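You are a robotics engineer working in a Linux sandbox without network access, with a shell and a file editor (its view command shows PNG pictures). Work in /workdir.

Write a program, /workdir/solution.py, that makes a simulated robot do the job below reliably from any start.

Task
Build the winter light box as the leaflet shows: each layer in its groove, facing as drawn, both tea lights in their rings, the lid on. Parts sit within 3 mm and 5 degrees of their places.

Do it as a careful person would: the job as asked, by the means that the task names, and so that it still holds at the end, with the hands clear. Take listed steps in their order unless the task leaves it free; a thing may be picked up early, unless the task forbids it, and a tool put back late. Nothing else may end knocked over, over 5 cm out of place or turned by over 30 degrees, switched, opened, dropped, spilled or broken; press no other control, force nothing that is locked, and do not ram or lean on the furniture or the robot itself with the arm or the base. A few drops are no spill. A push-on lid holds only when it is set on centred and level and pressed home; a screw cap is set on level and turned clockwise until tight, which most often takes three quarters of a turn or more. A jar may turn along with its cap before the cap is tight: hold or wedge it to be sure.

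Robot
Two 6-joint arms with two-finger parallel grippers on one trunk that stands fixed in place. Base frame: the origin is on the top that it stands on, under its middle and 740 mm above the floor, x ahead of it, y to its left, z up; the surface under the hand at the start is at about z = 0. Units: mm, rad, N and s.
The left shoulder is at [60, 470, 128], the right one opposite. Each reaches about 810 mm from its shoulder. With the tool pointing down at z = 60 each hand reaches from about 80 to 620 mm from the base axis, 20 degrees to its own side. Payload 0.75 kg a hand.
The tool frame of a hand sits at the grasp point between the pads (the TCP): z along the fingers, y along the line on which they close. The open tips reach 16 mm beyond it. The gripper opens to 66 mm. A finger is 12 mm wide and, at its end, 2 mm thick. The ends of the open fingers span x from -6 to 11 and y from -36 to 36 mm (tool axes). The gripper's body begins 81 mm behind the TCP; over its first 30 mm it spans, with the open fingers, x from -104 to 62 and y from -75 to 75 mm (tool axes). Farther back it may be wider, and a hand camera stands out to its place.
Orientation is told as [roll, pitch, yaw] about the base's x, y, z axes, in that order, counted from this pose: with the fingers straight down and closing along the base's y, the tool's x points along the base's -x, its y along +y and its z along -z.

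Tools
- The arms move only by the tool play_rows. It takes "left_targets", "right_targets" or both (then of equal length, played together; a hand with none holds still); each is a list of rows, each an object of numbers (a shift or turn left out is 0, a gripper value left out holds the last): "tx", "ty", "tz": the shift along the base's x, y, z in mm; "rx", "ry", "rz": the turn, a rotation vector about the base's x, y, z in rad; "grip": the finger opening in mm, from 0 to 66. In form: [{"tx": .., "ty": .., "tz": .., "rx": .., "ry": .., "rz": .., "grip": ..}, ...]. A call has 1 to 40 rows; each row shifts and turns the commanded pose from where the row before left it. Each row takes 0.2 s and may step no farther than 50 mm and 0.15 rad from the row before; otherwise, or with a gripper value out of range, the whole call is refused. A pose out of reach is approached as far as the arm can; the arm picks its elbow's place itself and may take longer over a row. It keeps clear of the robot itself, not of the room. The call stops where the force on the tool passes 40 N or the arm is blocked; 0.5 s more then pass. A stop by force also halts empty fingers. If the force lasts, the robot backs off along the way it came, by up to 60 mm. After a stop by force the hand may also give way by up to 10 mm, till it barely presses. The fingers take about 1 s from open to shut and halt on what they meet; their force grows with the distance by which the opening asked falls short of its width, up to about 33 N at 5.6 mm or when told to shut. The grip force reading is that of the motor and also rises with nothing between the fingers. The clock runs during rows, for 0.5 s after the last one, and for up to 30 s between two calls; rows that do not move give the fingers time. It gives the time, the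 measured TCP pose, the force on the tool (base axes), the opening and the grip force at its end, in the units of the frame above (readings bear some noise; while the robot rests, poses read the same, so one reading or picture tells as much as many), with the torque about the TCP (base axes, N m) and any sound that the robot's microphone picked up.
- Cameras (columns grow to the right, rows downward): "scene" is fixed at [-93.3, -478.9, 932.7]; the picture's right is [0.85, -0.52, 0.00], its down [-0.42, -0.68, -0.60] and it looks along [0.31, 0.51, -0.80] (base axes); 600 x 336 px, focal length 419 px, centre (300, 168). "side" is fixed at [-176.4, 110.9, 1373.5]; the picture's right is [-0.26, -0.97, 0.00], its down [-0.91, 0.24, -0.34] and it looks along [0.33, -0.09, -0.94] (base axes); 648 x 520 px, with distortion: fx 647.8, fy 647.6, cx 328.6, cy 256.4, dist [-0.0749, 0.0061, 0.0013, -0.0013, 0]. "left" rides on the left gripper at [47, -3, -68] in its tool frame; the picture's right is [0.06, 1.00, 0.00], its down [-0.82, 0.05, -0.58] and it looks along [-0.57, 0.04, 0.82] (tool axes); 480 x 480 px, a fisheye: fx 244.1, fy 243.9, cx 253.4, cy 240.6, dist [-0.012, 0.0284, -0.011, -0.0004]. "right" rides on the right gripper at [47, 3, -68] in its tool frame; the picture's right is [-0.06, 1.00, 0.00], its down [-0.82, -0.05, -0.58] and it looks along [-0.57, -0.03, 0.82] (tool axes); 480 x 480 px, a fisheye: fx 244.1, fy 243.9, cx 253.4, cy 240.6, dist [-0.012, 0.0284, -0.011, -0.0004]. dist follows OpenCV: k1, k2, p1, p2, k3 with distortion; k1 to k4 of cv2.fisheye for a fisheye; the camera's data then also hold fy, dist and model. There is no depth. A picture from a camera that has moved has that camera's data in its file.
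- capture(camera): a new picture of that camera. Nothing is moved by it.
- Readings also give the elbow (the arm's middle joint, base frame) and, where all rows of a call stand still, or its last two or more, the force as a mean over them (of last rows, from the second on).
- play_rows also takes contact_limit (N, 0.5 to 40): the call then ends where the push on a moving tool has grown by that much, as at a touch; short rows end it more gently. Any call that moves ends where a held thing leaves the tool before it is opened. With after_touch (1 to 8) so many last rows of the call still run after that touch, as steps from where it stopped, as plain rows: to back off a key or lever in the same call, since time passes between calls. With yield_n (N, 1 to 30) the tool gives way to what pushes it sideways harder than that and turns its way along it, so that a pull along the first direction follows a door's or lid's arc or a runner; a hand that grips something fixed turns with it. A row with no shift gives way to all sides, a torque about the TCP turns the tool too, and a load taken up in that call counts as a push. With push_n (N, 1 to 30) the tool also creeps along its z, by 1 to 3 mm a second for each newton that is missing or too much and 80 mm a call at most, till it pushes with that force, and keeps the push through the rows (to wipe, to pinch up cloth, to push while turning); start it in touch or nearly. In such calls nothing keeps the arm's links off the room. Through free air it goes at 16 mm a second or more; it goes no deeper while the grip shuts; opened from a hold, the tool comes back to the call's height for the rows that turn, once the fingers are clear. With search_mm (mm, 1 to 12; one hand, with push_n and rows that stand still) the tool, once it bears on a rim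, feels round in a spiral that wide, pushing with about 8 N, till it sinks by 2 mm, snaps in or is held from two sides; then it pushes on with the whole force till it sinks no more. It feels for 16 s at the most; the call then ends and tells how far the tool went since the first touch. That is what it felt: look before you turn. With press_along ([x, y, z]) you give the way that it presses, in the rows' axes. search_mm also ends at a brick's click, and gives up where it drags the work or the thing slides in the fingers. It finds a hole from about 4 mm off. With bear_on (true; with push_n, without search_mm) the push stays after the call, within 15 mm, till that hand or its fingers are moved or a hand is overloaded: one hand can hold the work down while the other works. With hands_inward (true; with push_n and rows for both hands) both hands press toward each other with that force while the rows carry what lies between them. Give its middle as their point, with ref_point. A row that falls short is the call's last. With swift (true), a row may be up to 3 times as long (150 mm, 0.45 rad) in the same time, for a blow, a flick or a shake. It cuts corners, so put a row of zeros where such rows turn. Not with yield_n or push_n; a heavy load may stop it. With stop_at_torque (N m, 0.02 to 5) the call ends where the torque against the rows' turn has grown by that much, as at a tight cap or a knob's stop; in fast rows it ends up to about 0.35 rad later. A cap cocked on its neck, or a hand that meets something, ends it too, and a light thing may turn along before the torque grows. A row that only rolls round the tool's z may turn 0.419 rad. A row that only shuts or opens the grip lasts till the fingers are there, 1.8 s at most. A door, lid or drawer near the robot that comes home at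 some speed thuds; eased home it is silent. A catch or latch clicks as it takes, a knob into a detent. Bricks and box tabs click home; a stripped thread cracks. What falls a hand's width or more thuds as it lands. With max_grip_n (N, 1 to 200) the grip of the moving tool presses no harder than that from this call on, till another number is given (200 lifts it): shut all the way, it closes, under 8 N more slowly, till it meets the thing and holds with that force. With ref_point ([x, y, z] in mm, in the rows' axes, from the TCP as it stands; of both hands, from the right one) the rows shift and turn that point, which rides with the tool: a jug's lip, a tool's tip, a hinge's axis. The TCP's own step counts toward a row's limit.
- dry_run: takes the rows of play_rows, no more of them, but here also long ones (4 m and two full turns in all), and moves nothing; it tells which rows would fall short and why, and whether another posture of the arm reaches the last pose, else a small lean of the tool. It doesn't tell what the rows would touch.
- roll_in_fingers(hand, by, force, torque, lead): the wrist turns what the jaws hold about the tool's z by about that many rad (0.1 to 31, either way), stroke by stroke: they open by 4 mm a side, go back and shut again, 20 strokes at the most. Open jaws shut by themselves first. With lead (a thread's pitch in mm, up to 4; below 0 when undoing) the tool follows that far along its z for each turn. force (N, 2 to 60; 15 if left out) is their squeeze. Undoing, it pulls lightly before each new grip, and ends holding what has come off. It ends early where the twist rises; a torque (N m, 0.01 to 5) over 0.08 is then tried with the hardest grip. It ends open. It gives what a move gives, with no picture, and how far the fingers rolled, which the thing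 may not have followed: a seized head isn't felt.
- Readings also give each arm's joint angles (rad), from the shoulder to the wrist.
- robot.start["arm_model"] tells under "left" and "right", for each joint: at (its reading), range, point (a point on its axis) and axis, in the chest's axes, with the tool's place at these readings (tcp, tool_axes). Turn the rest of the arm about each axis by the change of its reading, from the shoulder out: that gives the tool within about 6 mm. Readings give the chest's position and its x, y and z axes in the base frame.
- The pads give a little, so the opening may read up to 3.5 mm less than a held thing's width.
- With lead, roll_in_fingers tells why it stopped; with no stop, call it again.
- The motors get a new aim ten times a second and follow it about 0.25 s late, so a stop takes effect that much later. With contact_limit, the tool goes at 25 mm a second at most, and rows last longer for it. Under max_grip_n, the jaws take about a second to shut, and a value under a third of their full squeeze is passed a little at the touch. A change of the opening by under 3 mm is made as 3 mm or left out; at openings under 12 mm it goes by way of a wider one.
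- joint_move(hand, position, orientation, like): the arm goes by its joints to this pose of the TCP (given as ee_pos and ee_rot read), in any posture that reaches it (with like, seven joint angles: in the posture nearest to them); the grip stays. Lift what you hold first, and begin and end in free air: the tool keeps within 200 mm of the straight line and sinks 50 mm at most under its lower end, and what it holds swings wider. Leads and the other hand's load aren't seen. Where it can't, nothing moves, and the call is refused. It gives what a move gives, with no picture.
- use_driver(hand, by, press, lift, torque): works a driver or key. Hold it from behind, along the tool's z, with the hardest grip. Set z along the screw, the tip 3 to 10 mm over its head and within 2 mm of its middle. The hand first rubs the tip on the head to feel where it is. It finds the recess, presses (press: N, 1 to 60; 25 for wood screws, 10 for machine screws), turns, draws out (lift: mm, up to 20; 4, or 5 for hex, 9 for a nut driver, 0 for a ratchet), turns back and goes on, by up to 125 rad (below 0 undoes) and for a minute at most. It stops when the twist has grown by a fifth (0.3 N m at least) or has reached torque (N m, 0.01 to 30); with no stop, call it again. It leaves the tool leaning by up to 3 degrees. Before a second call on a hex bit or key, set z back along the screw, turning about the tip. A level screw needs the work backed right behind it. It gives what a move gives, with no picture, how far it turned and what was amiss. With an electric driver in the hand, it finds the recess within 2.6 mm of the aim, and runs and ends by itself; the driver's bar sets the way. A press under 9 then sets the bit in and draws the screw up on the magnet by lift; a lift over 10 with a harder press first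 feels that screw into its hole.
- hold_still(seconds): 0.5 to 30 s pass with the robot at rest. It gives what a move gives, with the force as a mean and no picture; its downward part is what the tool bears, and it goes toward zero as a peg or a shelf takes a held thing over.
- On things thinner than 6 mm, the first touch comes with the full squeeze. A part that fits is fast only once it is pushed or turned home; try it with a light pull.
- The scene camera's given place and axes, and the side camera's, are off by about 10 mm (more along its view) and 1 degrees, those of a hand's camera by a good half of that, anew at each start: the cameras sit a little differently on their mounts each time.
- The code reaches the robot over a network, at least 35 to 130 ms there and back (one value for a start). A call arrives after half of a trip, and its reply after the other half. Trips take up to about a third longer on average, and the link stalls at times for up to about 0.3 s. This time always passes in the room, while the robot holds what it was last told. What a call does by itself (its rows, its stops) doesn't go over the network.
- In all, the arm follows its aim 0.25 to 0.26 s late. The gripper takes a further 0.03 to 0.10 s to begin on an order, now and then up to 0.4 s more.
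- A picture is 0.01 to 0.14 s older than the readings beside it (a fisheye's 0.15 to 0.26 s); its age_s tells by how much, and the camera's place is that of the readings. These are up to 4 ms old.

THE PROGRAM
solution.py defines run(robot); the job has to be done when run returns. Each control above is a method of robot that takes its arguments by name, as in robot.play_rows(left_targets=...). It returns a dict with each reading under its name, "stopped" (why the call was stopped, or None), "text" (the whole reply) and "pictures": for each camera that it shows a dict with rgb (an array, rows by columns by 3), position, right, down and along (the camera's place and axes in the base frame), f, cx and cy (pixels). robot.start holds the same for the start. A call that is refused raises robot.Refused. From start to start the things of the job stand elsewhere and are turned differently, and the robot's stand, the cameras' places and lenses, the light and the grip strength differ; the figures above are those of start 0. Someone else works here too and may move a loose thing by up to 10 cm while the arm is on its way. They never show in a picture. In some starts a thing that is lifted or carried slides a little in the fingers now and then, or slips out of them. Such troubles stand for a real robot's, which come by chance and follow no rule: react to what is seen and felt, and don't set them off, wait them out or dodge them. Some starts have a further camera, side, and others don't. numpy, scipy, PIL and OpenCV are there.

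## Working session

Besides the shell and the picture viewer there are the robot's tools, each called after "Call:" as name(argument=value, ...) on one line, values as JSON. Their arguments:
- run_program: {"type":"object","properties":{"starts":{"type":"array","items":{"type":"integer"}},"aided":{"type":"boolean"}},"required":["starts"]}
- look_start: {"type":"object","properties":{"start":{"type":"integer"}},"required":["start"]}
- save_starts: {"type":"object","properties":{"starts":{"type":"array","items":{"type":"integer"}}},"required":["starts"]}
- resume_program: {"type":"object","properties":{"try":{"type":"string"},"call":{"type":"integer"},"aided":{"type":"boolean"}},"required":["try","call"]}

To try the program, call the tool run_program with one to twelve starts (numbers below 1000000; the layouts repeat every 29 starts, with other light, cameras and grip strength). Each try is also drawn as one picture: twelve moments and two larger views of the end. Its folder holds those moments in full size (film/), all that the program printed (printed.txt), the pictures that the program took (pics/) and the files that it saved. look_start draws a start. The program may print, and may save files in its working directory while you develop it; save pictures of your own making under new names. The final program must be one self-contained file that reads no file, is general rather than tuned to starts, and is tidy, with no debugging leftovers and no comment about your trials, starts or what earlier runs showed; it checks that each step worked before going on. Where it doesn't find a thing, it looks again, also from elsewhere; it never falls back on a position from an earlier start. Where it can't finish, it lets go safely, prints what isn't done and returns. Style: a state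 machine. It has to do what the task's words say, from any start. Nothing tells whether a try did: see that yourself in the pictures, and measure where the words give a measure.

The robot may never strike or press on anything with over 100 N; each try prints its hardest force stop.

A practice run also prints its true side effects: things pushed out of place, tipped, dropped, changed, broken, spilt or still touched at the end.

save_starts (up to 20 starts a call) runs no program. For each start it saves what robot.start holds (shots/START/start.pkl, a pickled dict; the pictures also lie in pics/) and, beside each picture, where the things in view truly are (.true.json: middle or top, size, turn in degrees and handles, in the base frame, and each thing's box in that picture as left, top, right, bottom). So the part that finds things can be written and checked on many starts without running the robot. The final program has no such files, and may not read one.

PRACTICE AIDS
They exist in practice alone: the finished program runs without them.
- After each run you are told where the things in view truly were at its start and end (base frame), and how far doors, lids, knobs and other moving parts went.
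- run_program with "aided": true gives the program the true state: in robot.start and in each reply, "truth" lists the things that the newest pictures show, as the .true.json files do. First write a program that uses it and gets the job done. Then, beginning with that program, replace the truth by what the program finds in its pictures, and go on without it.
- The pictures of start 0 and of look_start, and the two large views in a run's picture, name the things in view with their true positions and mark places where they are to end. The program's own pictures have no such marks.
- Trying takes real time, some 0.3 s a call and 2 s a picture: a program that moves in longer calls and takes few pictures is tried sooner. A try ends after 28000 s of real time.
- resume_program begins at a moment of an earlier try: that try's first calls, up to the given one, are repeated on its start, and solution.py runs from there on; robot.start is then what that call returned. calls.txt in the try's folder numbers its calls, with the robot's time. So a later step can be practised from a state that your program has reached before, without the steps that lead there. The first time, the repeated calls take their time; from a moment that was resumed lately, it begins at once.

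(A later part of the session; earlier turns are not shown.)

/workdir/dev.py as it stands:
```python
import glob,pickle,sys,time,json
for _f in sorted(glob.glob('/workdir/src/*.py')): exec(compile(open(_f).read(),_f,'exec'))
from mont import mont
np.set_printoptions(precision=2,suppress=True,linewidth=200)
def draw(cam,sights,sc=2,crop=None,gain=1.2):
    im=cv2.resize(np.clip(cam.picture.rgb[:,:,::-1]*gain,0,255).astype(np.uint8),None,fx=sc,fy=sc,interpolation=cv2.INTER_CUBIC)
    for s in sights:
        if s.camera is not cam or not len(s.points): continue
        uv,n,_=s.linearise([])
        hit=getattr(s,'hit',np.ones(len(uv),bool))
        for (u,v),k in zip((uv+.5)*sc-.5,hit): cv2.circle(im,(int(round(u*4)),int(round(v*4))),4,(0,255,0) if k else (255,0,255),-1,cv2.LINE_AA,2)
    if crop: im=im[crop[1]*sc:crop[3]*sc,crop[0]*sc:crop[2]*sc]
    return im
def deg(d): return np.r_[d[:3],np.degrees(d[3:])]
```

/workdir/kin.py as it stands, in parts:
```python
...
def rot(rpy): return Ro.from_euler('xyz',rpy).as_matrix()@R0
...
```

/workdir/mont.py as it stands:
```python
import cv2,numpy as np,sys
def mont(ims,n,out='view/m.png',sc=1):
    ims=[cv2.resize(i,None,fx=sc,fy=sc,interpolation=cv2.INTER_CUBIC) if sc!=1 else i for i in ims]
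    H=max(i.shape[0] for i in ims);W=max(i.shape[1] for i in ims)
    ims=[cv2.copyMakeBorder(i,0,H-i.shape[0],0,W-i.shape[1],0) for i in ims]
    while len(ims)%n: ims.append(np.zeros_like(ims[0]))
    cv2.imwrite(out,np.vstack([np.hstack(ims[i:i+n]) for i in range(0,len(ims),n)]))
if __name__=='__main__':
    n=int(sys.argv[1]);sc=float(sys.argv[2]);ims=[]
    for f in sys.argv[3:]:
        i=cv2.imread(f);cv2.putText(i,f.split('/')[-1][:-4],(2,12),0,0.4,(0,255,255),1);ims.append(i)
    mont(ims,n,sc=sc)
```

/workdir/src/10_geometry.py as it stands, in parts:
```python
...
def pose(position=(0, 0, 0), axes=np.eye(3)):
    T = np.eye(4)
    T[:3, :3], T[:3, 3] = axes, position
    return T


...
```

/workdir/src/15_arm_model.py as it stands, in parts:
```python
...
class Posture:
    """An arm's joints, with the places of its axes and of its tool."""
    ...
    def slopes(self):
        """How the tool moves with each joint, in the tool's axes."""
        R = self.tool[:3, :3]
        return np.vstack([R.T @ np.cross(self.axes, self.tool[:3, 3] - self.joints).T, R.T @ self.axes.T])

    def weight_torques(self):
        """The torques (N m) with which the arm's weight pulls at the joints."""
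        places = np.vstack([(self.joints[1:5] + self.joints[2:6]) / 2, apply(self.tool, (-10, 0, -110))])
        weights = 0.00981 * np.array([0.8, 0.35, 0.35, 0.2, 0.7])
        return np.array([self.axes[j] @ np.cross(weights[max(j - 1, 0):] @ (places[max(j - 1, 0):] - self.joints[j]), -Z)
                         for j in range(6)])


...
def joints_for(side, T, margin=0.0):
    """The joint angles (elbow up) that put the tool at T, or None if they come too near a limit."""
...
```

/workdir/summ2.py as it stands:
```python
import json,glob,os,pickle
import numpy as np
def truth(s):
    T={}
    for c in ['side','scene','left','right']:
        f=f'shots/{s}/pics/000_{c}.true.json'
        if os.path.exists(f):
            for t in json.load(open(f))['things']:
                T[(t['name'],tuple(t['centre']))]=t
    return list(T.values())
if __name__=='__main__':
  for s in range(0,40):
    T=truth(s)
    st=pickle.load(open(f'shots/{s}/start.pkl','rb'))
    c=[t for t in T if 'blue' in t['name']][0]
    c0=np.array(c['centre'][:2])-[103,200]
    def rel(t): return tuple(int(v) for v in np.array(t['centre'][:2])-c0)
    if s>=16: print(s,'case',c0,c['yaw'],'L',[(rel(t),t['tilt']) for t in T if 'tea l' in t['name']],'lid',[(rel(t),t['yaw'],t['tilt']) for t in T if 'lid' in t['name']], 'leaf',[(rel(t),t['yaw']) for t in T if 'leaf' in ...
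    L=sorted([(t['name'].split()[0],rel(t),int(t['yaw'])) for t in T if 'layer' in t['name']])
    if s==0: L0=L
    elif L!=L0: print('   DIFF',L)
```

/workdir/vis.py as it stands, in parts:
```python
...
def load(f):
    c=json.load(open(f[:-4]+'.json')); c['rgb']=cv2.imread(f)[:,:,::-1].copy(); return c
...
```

```bash
cd /workdir && cat > t17.py <<'E'
from dev import *
import kin
st=pickle.load(open('shots/0/start.pkl','rb'))
L=pickle.load(open(f'runs/006_start0/log.pkl','rb'))
print([e[4]['text'][-260:] for e in L if e[0]=='move' and e[5]=='lid'][3])
L=pickle.load(open(f'runs/005_start0/log.pkl','rb'))
A=[]
for e in L:
    k,h,p,R,o=e[:5]
    if k!='move':continue
    R=R@kin.rot(st[h+'_ee_rot']).T@TOOL_DOWN
    T=pose(o[h+'_ee_pos'],kin.rot(o[h+'_ee_rot']));q=joints_for(1,T);P=Posture(1,q)
    lag=(joints_for(1,pose(p+[0,0,5],R))-q)*1000
    W=np.r_[T[:3,:3].T@o[h+'_contact_force']/1000,T[:3,:3].T@o[h+'_ft_torque']]
    tau=P.slopes().T@W
    A.append((lag,tau,P.weight_torques(),q))
    if e[5]=='joint' and len(A)%2==0: print(e[5],lag,tau,(q*1000).round(1))
lag,tau,G,Q=map(np.array,zip(*A))
for j in range(6):
    M=np.c_[tau[:,j],G[:,j],np.ones(len(G))];c=np.linalg.lstsq(M,lag[:,j],rcond=None)[0]
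    print(j,c,lag[:,j].std(),(lag[:,j]-M@c).std(),np.percentile(tau[:,j],[2,10,90,98]))
E
time python t17.py
```

```text
r as the arm can: row 3 (row 3: the arm would meet the robot's body; short by 11.0 mm and 0.035 rad)
right joints allow a turn about the tool's z of: [1.047, 0.0]
chest position: [0.0, 0.1, 128.0]
chest axes: [[1.0, 0.0, 0.0], [0.0, 1.0, 0.0], [0.0, 0.0, 1.0]]
joint [  2.47  -7.69 -18.01   3.54  -3.14   7.92] [ 0.13  1.1   2.9  -0.39  1.42 -0.1 ] [1154.9  -56.4 1753.8  264.3  998.5 -507.2]
joint [  6.65  -3.03 -21.11   1.52   0.34   8.27] [ 0.05  0.91  3.18 -0.52  1.65 -0.16] [1154.8  -53.1 1749.1  274.  1002.8 -499.1]
joint [  6.86  -1.18 -21.56  -2.18   1.35   8.56] [ 0.26  0.56  2.93 -0.38  1.64 -0.09] [1158.7  -47.1 1741.7  285.4 1009.6 -490.9]
joint [  7.12  -2.16 -19.34   2.15  -0.7    8.51] [-0.2   0.41  2.21 -0.47  1.28 -0.14] [1162.6  -38.2 1731.7  288.7 1019.4 -482.4]
joint [  1.48 -11.42 -10.32   0.04  -4.92  -0.57] [-0.02  0.44  0.89 -0.06  0.42  0.  ] [1164.1  -36.8 1730.5  283.2 1015.8 -481.8]
joint [ -1.59 -18.62  -5.16  -5.91  -4.08   4.06] [-0.22 -0.21 -1.83  0.26 -1.25  0.13] [1163.   -37.5 1733.1  281.5 1007.2 -494.9]
joint [ -3.94 -20.95 -10.11  -3.89  -0.46   0.56] [ 0.13  0.12 -2.33  0.35 -1.61  0.09] [1161.3  -43.1 1745.9  271.8  995.8 -499.9]
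joint [ -5.36 -23.38  -3.5    2.96  -6.61  -0.39] [-0.25  0.33 -2.62  0.16 -1.77 -0.07] [1158.5  -48.6 1747.1  257.3  994.2 -507.4]
joint [ -7.04 -22.98  -2.05   2.08  -7.7   -3.8 ] [ 0.11 -0.11 -2.88  0.32 -1.86  0.04] [1156.1  -56.9 1753.4  250.5  987.5 -512.5]
joint [ -2.12 -20.63  -5.89  -4.49  -0.82   3.94] [-0.67  0.12 -2.65 -0.01 -1.71 -0.05] [1147.   -67.2 1765.   249.5  972.8 -528.7]
joint [ -2.27 -17.91  -7.24  -2.75  -4.11   4.53] [ 0.19 -0.07 -2.78  0.45 -1.67  0.12] [1143.   -77.8 1774.2  240.1  968.3 -537.8]
joint [ -2.62 -22.39  -3.92  -1.2   -6.97   2.11] [-0.49  0.06 -2.67  0.21 -1.65  0.13] [1139.2  -81.2 1778.7  231.   963.4 -543.9]
joint [  2.05 -14.88 -11.09   0.83   0.99   6.33] [-0.71  0.65 -0.4  -0.26 -0.58 -0.06] [1138.7  -80.8 1778.   236.5  963.2 -539.6]
joint [  2.44  -6.17 -18.94   9.7    2.31   0.51] [-0.1   0.34  1.02 -0.31  0.43 -0.16] [1142.5  -81.6 1778.1  235.3  969.7 -525.3]
joint [  6.77  -2.57 -22.42   2.04   3.74   7.35] [ 0.23  0.61  3.   -0.4   1.65 -0.14] [1142.3  -77.3 1773.8  250.6  976.  -523.6]
joint [  5.21  -3.46 -18.67   7.29  -0.52   3.82] [-0.1   0.75  2.93 -0.52  1.5  -0.16] [1148.   -68.5 1762.2  253.   988.1 -511.6]
joint [  5.32   1.69 -23.51   3.16   4.1    6.56] [-0.11  0.31  2.21 -0.42  1.35 -0.09] [1152.   -65.8 1759.3  264.7  991.2 -505.9]
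joint [  4.12  -1.94 -20.57   7.2    1.35   2.63] [ 0.05  0.44  2.92 -0.46  1.64 -0.15] [1157.3  -54.2 1748.5  268.3 1001.8 -493.5]
joint [  2.34   1.7  -25.87  10.97   5.36   1.24] [ 0.34  0.62  3.01 -0.33  1.65 -0.09] [1163.3  -50.  1746.   272.2 1005.5 -483.6]
joint [  6.32  -1.49 -22.98   0.88  -0.22   7.28] [-0.09  0.47  2.78 -0.56  1.57 -0.16] [1163.4  -38.9 1735.3  290.  1018.9 -481.2]
joint [  2.52  -9.73 -14.3   -1.32  -3.29   2.48] [0.3  0.48 1.29 0.13 0.62 0.15] [1163.1  -38.5 1734.4  284.5 1014.2 -484.8]
joint [ -1.32 -17.63  -7.76  -2.84  -5.15  -3.32] [-0.33 -0.28 -2.66  0.3  -1.58  0.11] [1162.8  -38.5 1735.7  278.4 1008.3 -487.5]
joint [ -4.93 -21.15  -9.79   4.12  -1.44  -4.84] [-0.35  0.65 -1.71  0.14 -1.45  0.07] [1162.3  -42.9 1745.5  263.8  996.8 -494.5]
joint [ -4.91 -21.51  -6.02  -3.42  -4.27   1.1 ] [-0.17  0.14 -2.44  0.37 -1.54  0.14] [1158.1  -50.5 1749.6  263.7  991.8 -508.9]
0 [-3.25  0.    0.03] 3.9925865418955686 3.83257843813113 [-0.69 -0.44  0.4   0.66]
1 [  0.7    0.72 -14.91] 7.870060387728462 7.843345953551178 [-0.93 -0.52  1.01  1.72]
2 [ -2.81  -0.84 -10.55] 7.107663948986989 3.377934400137607 [-3.04 -2.72  3.02  3.35]
3 [-1.9  -8.72 -0.47] 3.127645046851346 3.037541572529219 [-0.52 -0.4   0.32  0.45]
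4 [ 1.29 -3.18  1.82] 3.835945561958564 3.382561344974026 [-2.02 -1.71  1.65  2.1 ]
5 [-34.16 270.74  -0.14] 4.710543028827935 3.669126573971021 [-0.16 -0.12  0.11  0.14]
real	0m0.609s
user	0m0.654s
sys	0m0.097s
```

```bash
cd /workdir && cat > t17.py <<'E'
from dev import *
import kin
L=pickle.load(open(f'runs/005_start0/log.pkl','rb'))
Q=np.array([np.array(e[4]['left_joint angles'])[kin.JI] for e in L if e[0]=='move' and e[5].startswith(('cart','joint'))])
for j in range(6): print(j,np.diff(np.unique((Q[:,j]*1000).round()))[:40].astype(int))
L=pickle.load(open(f'runs/006_start0/log.pkl','rb'))
print([e[4]['text'] for e in L if e[0]=='move' and e[5]=='lid'][3][-420:])
ims=[]
for s in (1,3,5,7,9,11,13,15,17,19,21,23):
    st=pickle.load(open(f'shots/{s}/start.pkl','rb'));ims.append(np.ascontiguousarray(st['pictures']['left']['rgb'][:,:,::-1]))
mont(ims,4)
E
time python t17.py
```

```text
0 [1 2 4 1 2 2 2 1 2 2 2 1 2]
1 [3 2 3 2 2 2 1 2 4 1 2 2 2 1 2 2 2 1 2 4 1]
2 [1 4 3 4 2 1 2 2 3 2 2 2 1 2 2 2 1 2 2 3 2 2]
3 [1 4 2 5 7 2 1 2 2 2 1 2 2 2 1 2 2 2 1 2 2 2 1 2 2 1 2 2 2]
4 [2 2 2 1 2 2 2 3 2 2 1 2 2 2 1 2 2 2 1 2 2 2 5 2 1 2 2 3]
5 [6 7 5 2 1 4 2 1 2 2 2 1 2 2 2 1 2 2 2 1 2 2 2 1 2 2 2 1]
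p_force: 0.1
right_joint angles: [0.147, -0.688, 0.0, 2.831, 0.691, 1.026, -1.803]
right_elbow: [-83.1, -491.0, 397.9]
right hand out of reach, approached as far as the arm can: row 3 (row 3: the arm would meet the robot's body; short by 11.0 mm and 0.035 rad)
right joints allow a turn about the tool's z of: [1.047, 0.0]
chest position: [0.0, 0.1, 128.0]
chest axes: [[1.0, 0.0, 0.0], [0.0, 1.0, 0.0], [0.0, 0.0, 1.0]]
real	0m0.722s
user	0m0.727s
sys	0m0.112s
```

View /workdir/view/m.png

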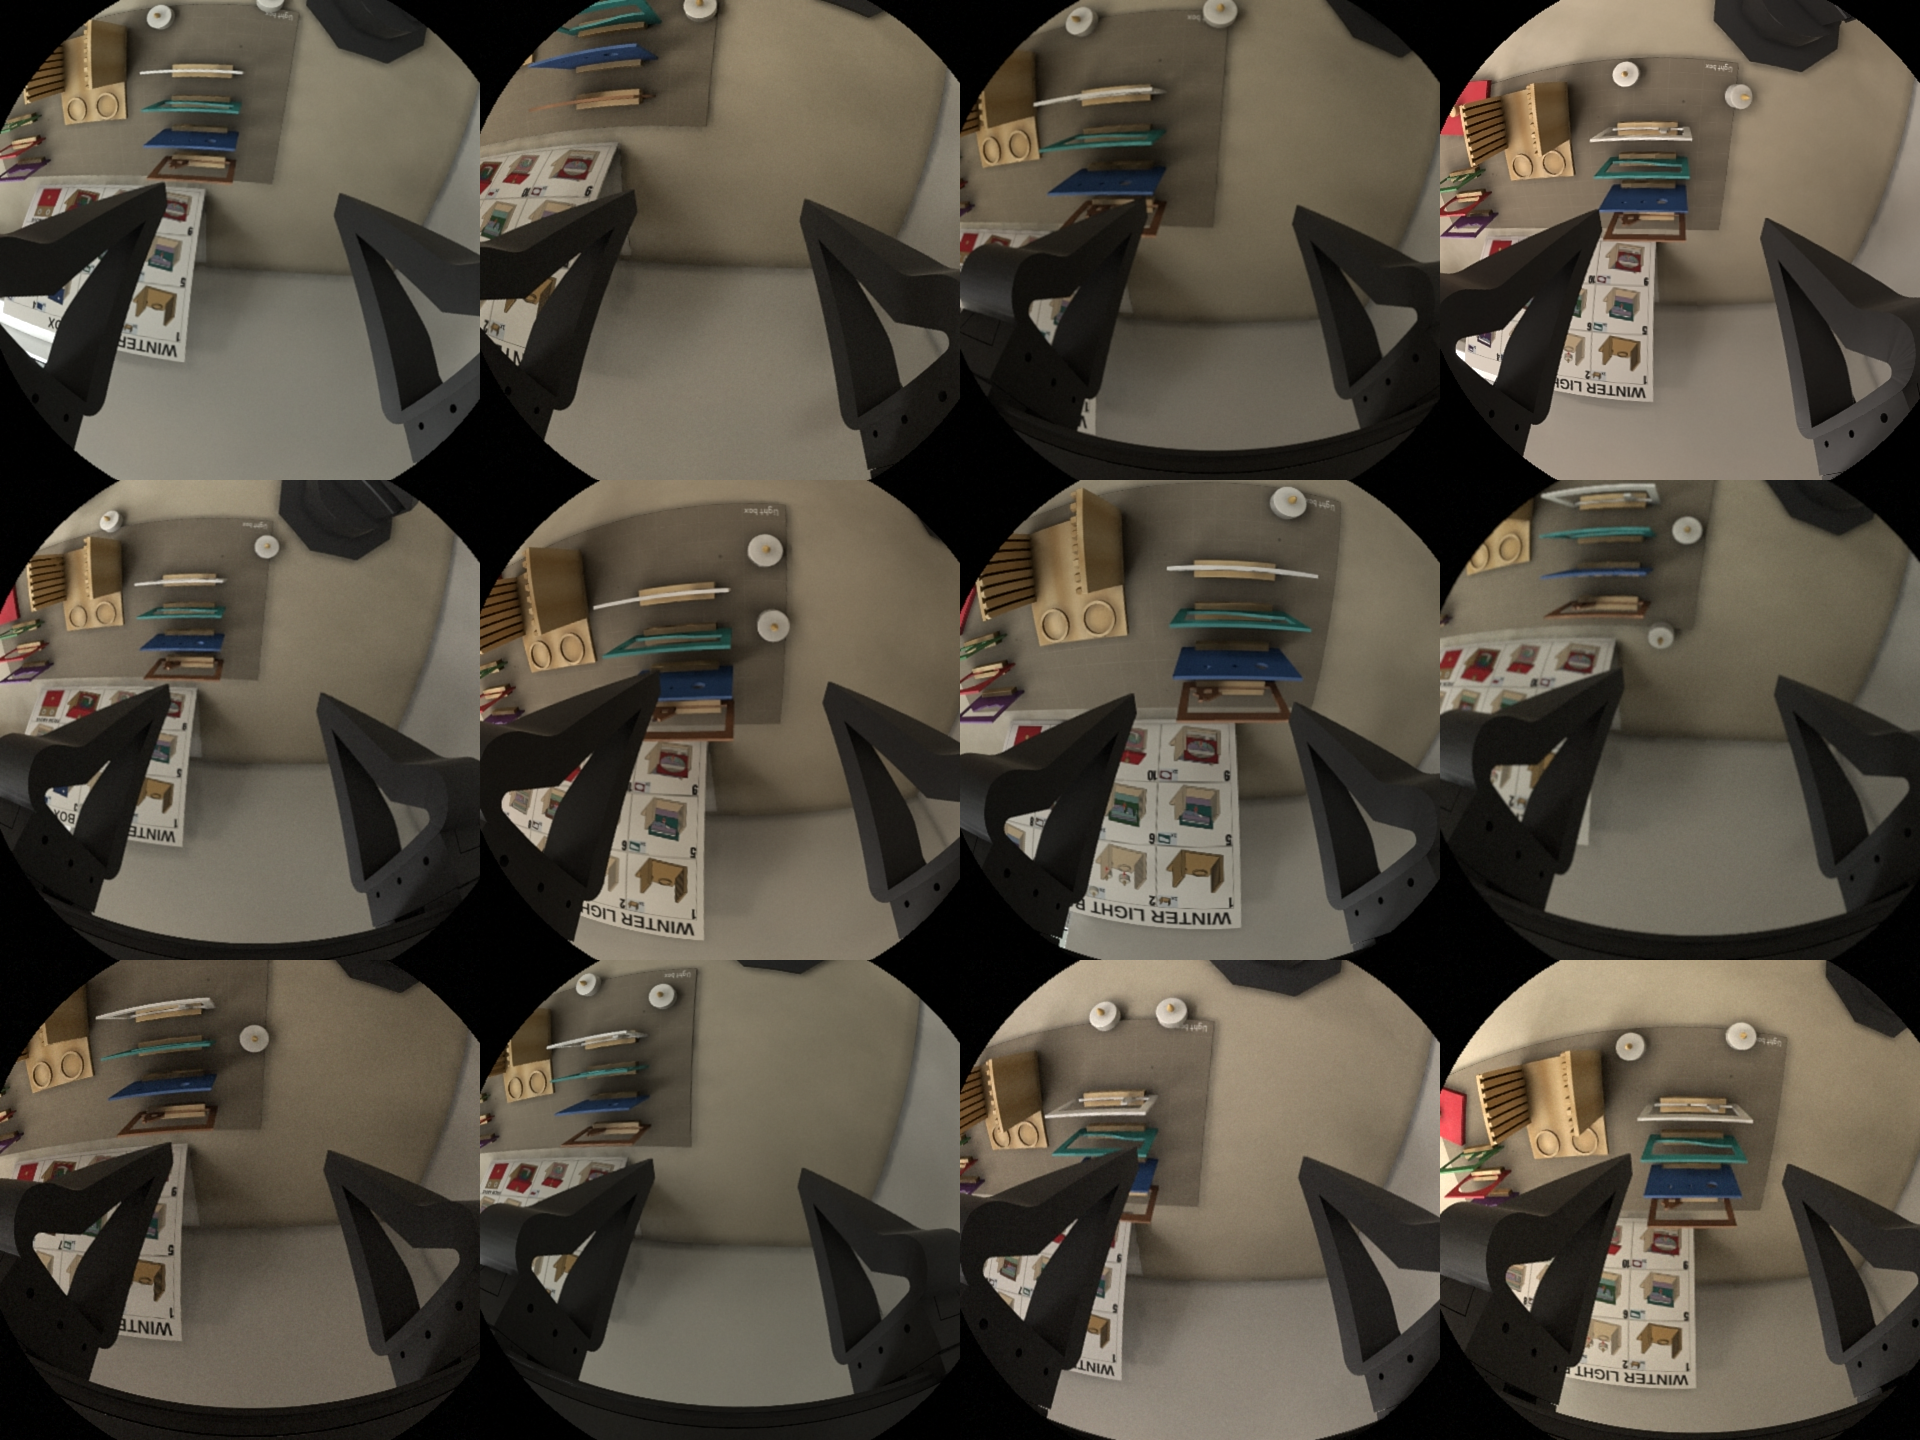

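```bash
cd /workdir && ls runs/006_start0 runs/006_start0/pics | head -30; df -h /workdir | tail -1; cat runs/006_start0/pics/001*.json 2>/dev/null | head -50; python - <<'E'
from summ2 import *
for s in range(29):
    T=truth(s);c=[t for t in T if 'blue' in t['name']][0];c0=np.array(c['centre'][:2])-[103,200]
    print(s,c0,[(np.array(t['centre'][:2])-c0,t['yaw']) for t in T if 'leaf' in t['name']],[(tuple(int(v) for v in t['centre']),t['tilt']) for t in T if 'tea l' in t['name']],[(t['centre'],t['yaw']) for t in T if 'lid' in t['name']])
E
```

```text
runs/006_start0:
calls.txt
film
film.png
log.pkl
pics
printed.txt
solution.py

runs/006_start0/pics:
000_left.json
000_left.png
000_right.json
000_right.png
000_scene.json
000_scene.png
000_side.json
000_side.png
003_right.json
003_right.png
006_right.json
006_right.png
008_right.json
008_right.png
010_right.json
010_right.png
013_right.json
013_right.png
017_right.json
017_right.png
/dev/vda        252G  1.8G   80G   3% /
0 [225.  30.] [(array([311.,   0.]), -90.0)] [((126, 328, 25), 0), ((170, 249, 25), 0)] [([165.0, -243.0, 24.0], -92.0)]
1 [225.  30.] [] [((105, 315, 22), 13), ((139, 160, 25), 0)] [([142.0, -163.0, 24.0], -81.0)]
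2 [225. -20.] [(array([311.,   0.]), -90.0)] [((180, 185, 25), 0), ((185, 112, 25), 0)] [([174.0, -253.0, 24.0], 150.0)]
3 [175. -20.] [(array([311.,   0.]), -90.0)] [((209, 289, 25), 0), ((70, 103, 25), 0)] [([84.0, -179.0, 24.0], 159.0)]
4 [175.  30.] [(array([311.,   0.]), -90.0)] [((177, 334, 25), 0), ((106, 332, 25), 0)] [([107.0, -230.0, 24.0], 14.0)]
5 [275. -70.] [(array([305., -31.]), -90.0)] [((172, 80, 25), 0), ((173, 249, 25), 0)] [([188.0, -279.0, 24.0], 161.0)]
6 [325. -20.] [(array([311.,   0.]), -90.0)] [((274, 281, 25), 0), ((207, -158, 22), 14)] [([229.0, -300.0, 24.0], -145.0)]
7 [275.  80.] [] [((221, 416, 23), 19), ((194, 248, 25), 0)] [([195.0, -88.0, 24.0], -103.0)]
8 [275. -70.] [(array([311.,   0.]), -90.0)] [((215, 61, 25), 0), ((340, 244, 25), 0)] [([229.0, -328.0, 24.0], -106.0)]
9 [225.  30.] [] [((104, 82, 22), 12), ((167, 353, 25), 0)] [([206.0, -268.0, 24.0], -89.0)]
10 [225. -20.] [(array([311.,   0.]), -90.0)] [((185, 300, 25), 0), ((123, 169, 25), 0)] [([142.0, -220.0, 24.0], -56.0)]
11 [ 275. -120.] [(array([307.,  10.]), -90.0)] [((322, 192, 25), 0), ((232, 183, 25), 0)] [([192.0, -297.0, 24.0], 95.0)]
12 [175.  30.] [(array([311.,   0.]), -90.0)] [((82, 215, 25), 0), ((61, 142, 23), 18)] [([88.0, -231.0, 24.0], -136.0)]
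13 [275. -70.] [(array([311.,   0.]), -90.0)] [((190, 188, 25), 0), ((228, -191, 25), 0)] [([215.0, -342.0, 24.0], -140.0)]
14 [225. -20.] [(array([311.,   0.]), -90.0)] [((129, 213, 25), 0), ((124, 110, 25), 0)] [([140.0, -263.0, 24.0], 18.0)]
15 [175. -20.] [(array([311.,   0.]), -90.0)] [((218, 283, 25), 0), ((380, 262, 22), 13)] [([105.0, -269.0, 24.0], -116.0)]
16 [225.  30.] [] [((187, 232, 25), 0), ((204, 337, 25), 0)] [([182.0, -237.0, 24.0], -117.0)]
17 [225. -20.] [(array([311.,   0.]), -90.0)] [((274, 294, 25), 0), ((110, 168, 23), 17)] [([144.0, -216.0, 24.0], -66.0)]
18 [275. -70.] [(array([311.,   0.]), -90.0)] [((344, 234, 25), 0), ((214, 132, 25), 0)] [([213.0, -336.0, 24.0], 40.0)]
19 [275.  30.] [(array([311.,   0.]), -90.0)] [((217, 314, 25), 0), ((174, 186, 25), 0)] [([169.0, -154.0, 24.0], -34.0)]
20 [225. -20.] [(array([311.,   0.]), -90.0)] [((119, 249, 25), 0), ((155, 90, 25), 0)] [([168.0, -241.0, 24.0], -104.0)]
21 [325.  80.] [] [((209, 355, 23), 15), ((209, 266, 23), 16)] [([241.0, -120.0, 24.0], 18.0)]
22 [225. -20.] [(array([308., -10.]), -91.0)] [((186, 252, 25), 0), ((189, 163, 25), 0)] [([128.0, -272.0, 24.0], -86.0)]
23 [325. -20.] [(array([307.,  -4.]), -90.0)] [((228, 240, 25), 0), ((245, 96, 25), 0)] [([284.0, -315.0, 24.0], -114.0)]
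24 [225. -20.] [(array([307.,   1.]), -90.0)] [((284, 287, 25), 0), ((187, 105, 25), 0)] [([109.0, -251.0, 24.0], -39.0)]
25 [225. -20.] [(array([311.,   0.]), -90.0)] [((142, 318, 23), 17), ((130, 137, 25), 0)] [([132.0, -306.0, 22.0], -46.0)]
26 [275. -70.] [(array([311.,   0.]), -90.0)] [((179, 93, 25), 0), ((292, 240, 25), 0)] [([200.0, -285.0, 24.0], -102.0)]
27 [325. -20.] [(array([311.,   0.]), -90.0)] [((263, 308, 25), 0), ((211, 149, 23), 18)] [([290.0, -304.0, 24.0], 101.0)]
28 [325.  30.] [(array([310.,  17.]), -90.0)] [((283, 342, 25), 0), ((206, 124, 22), 13)] [([252.0, -247.0, 23.0], 91.0)]
```

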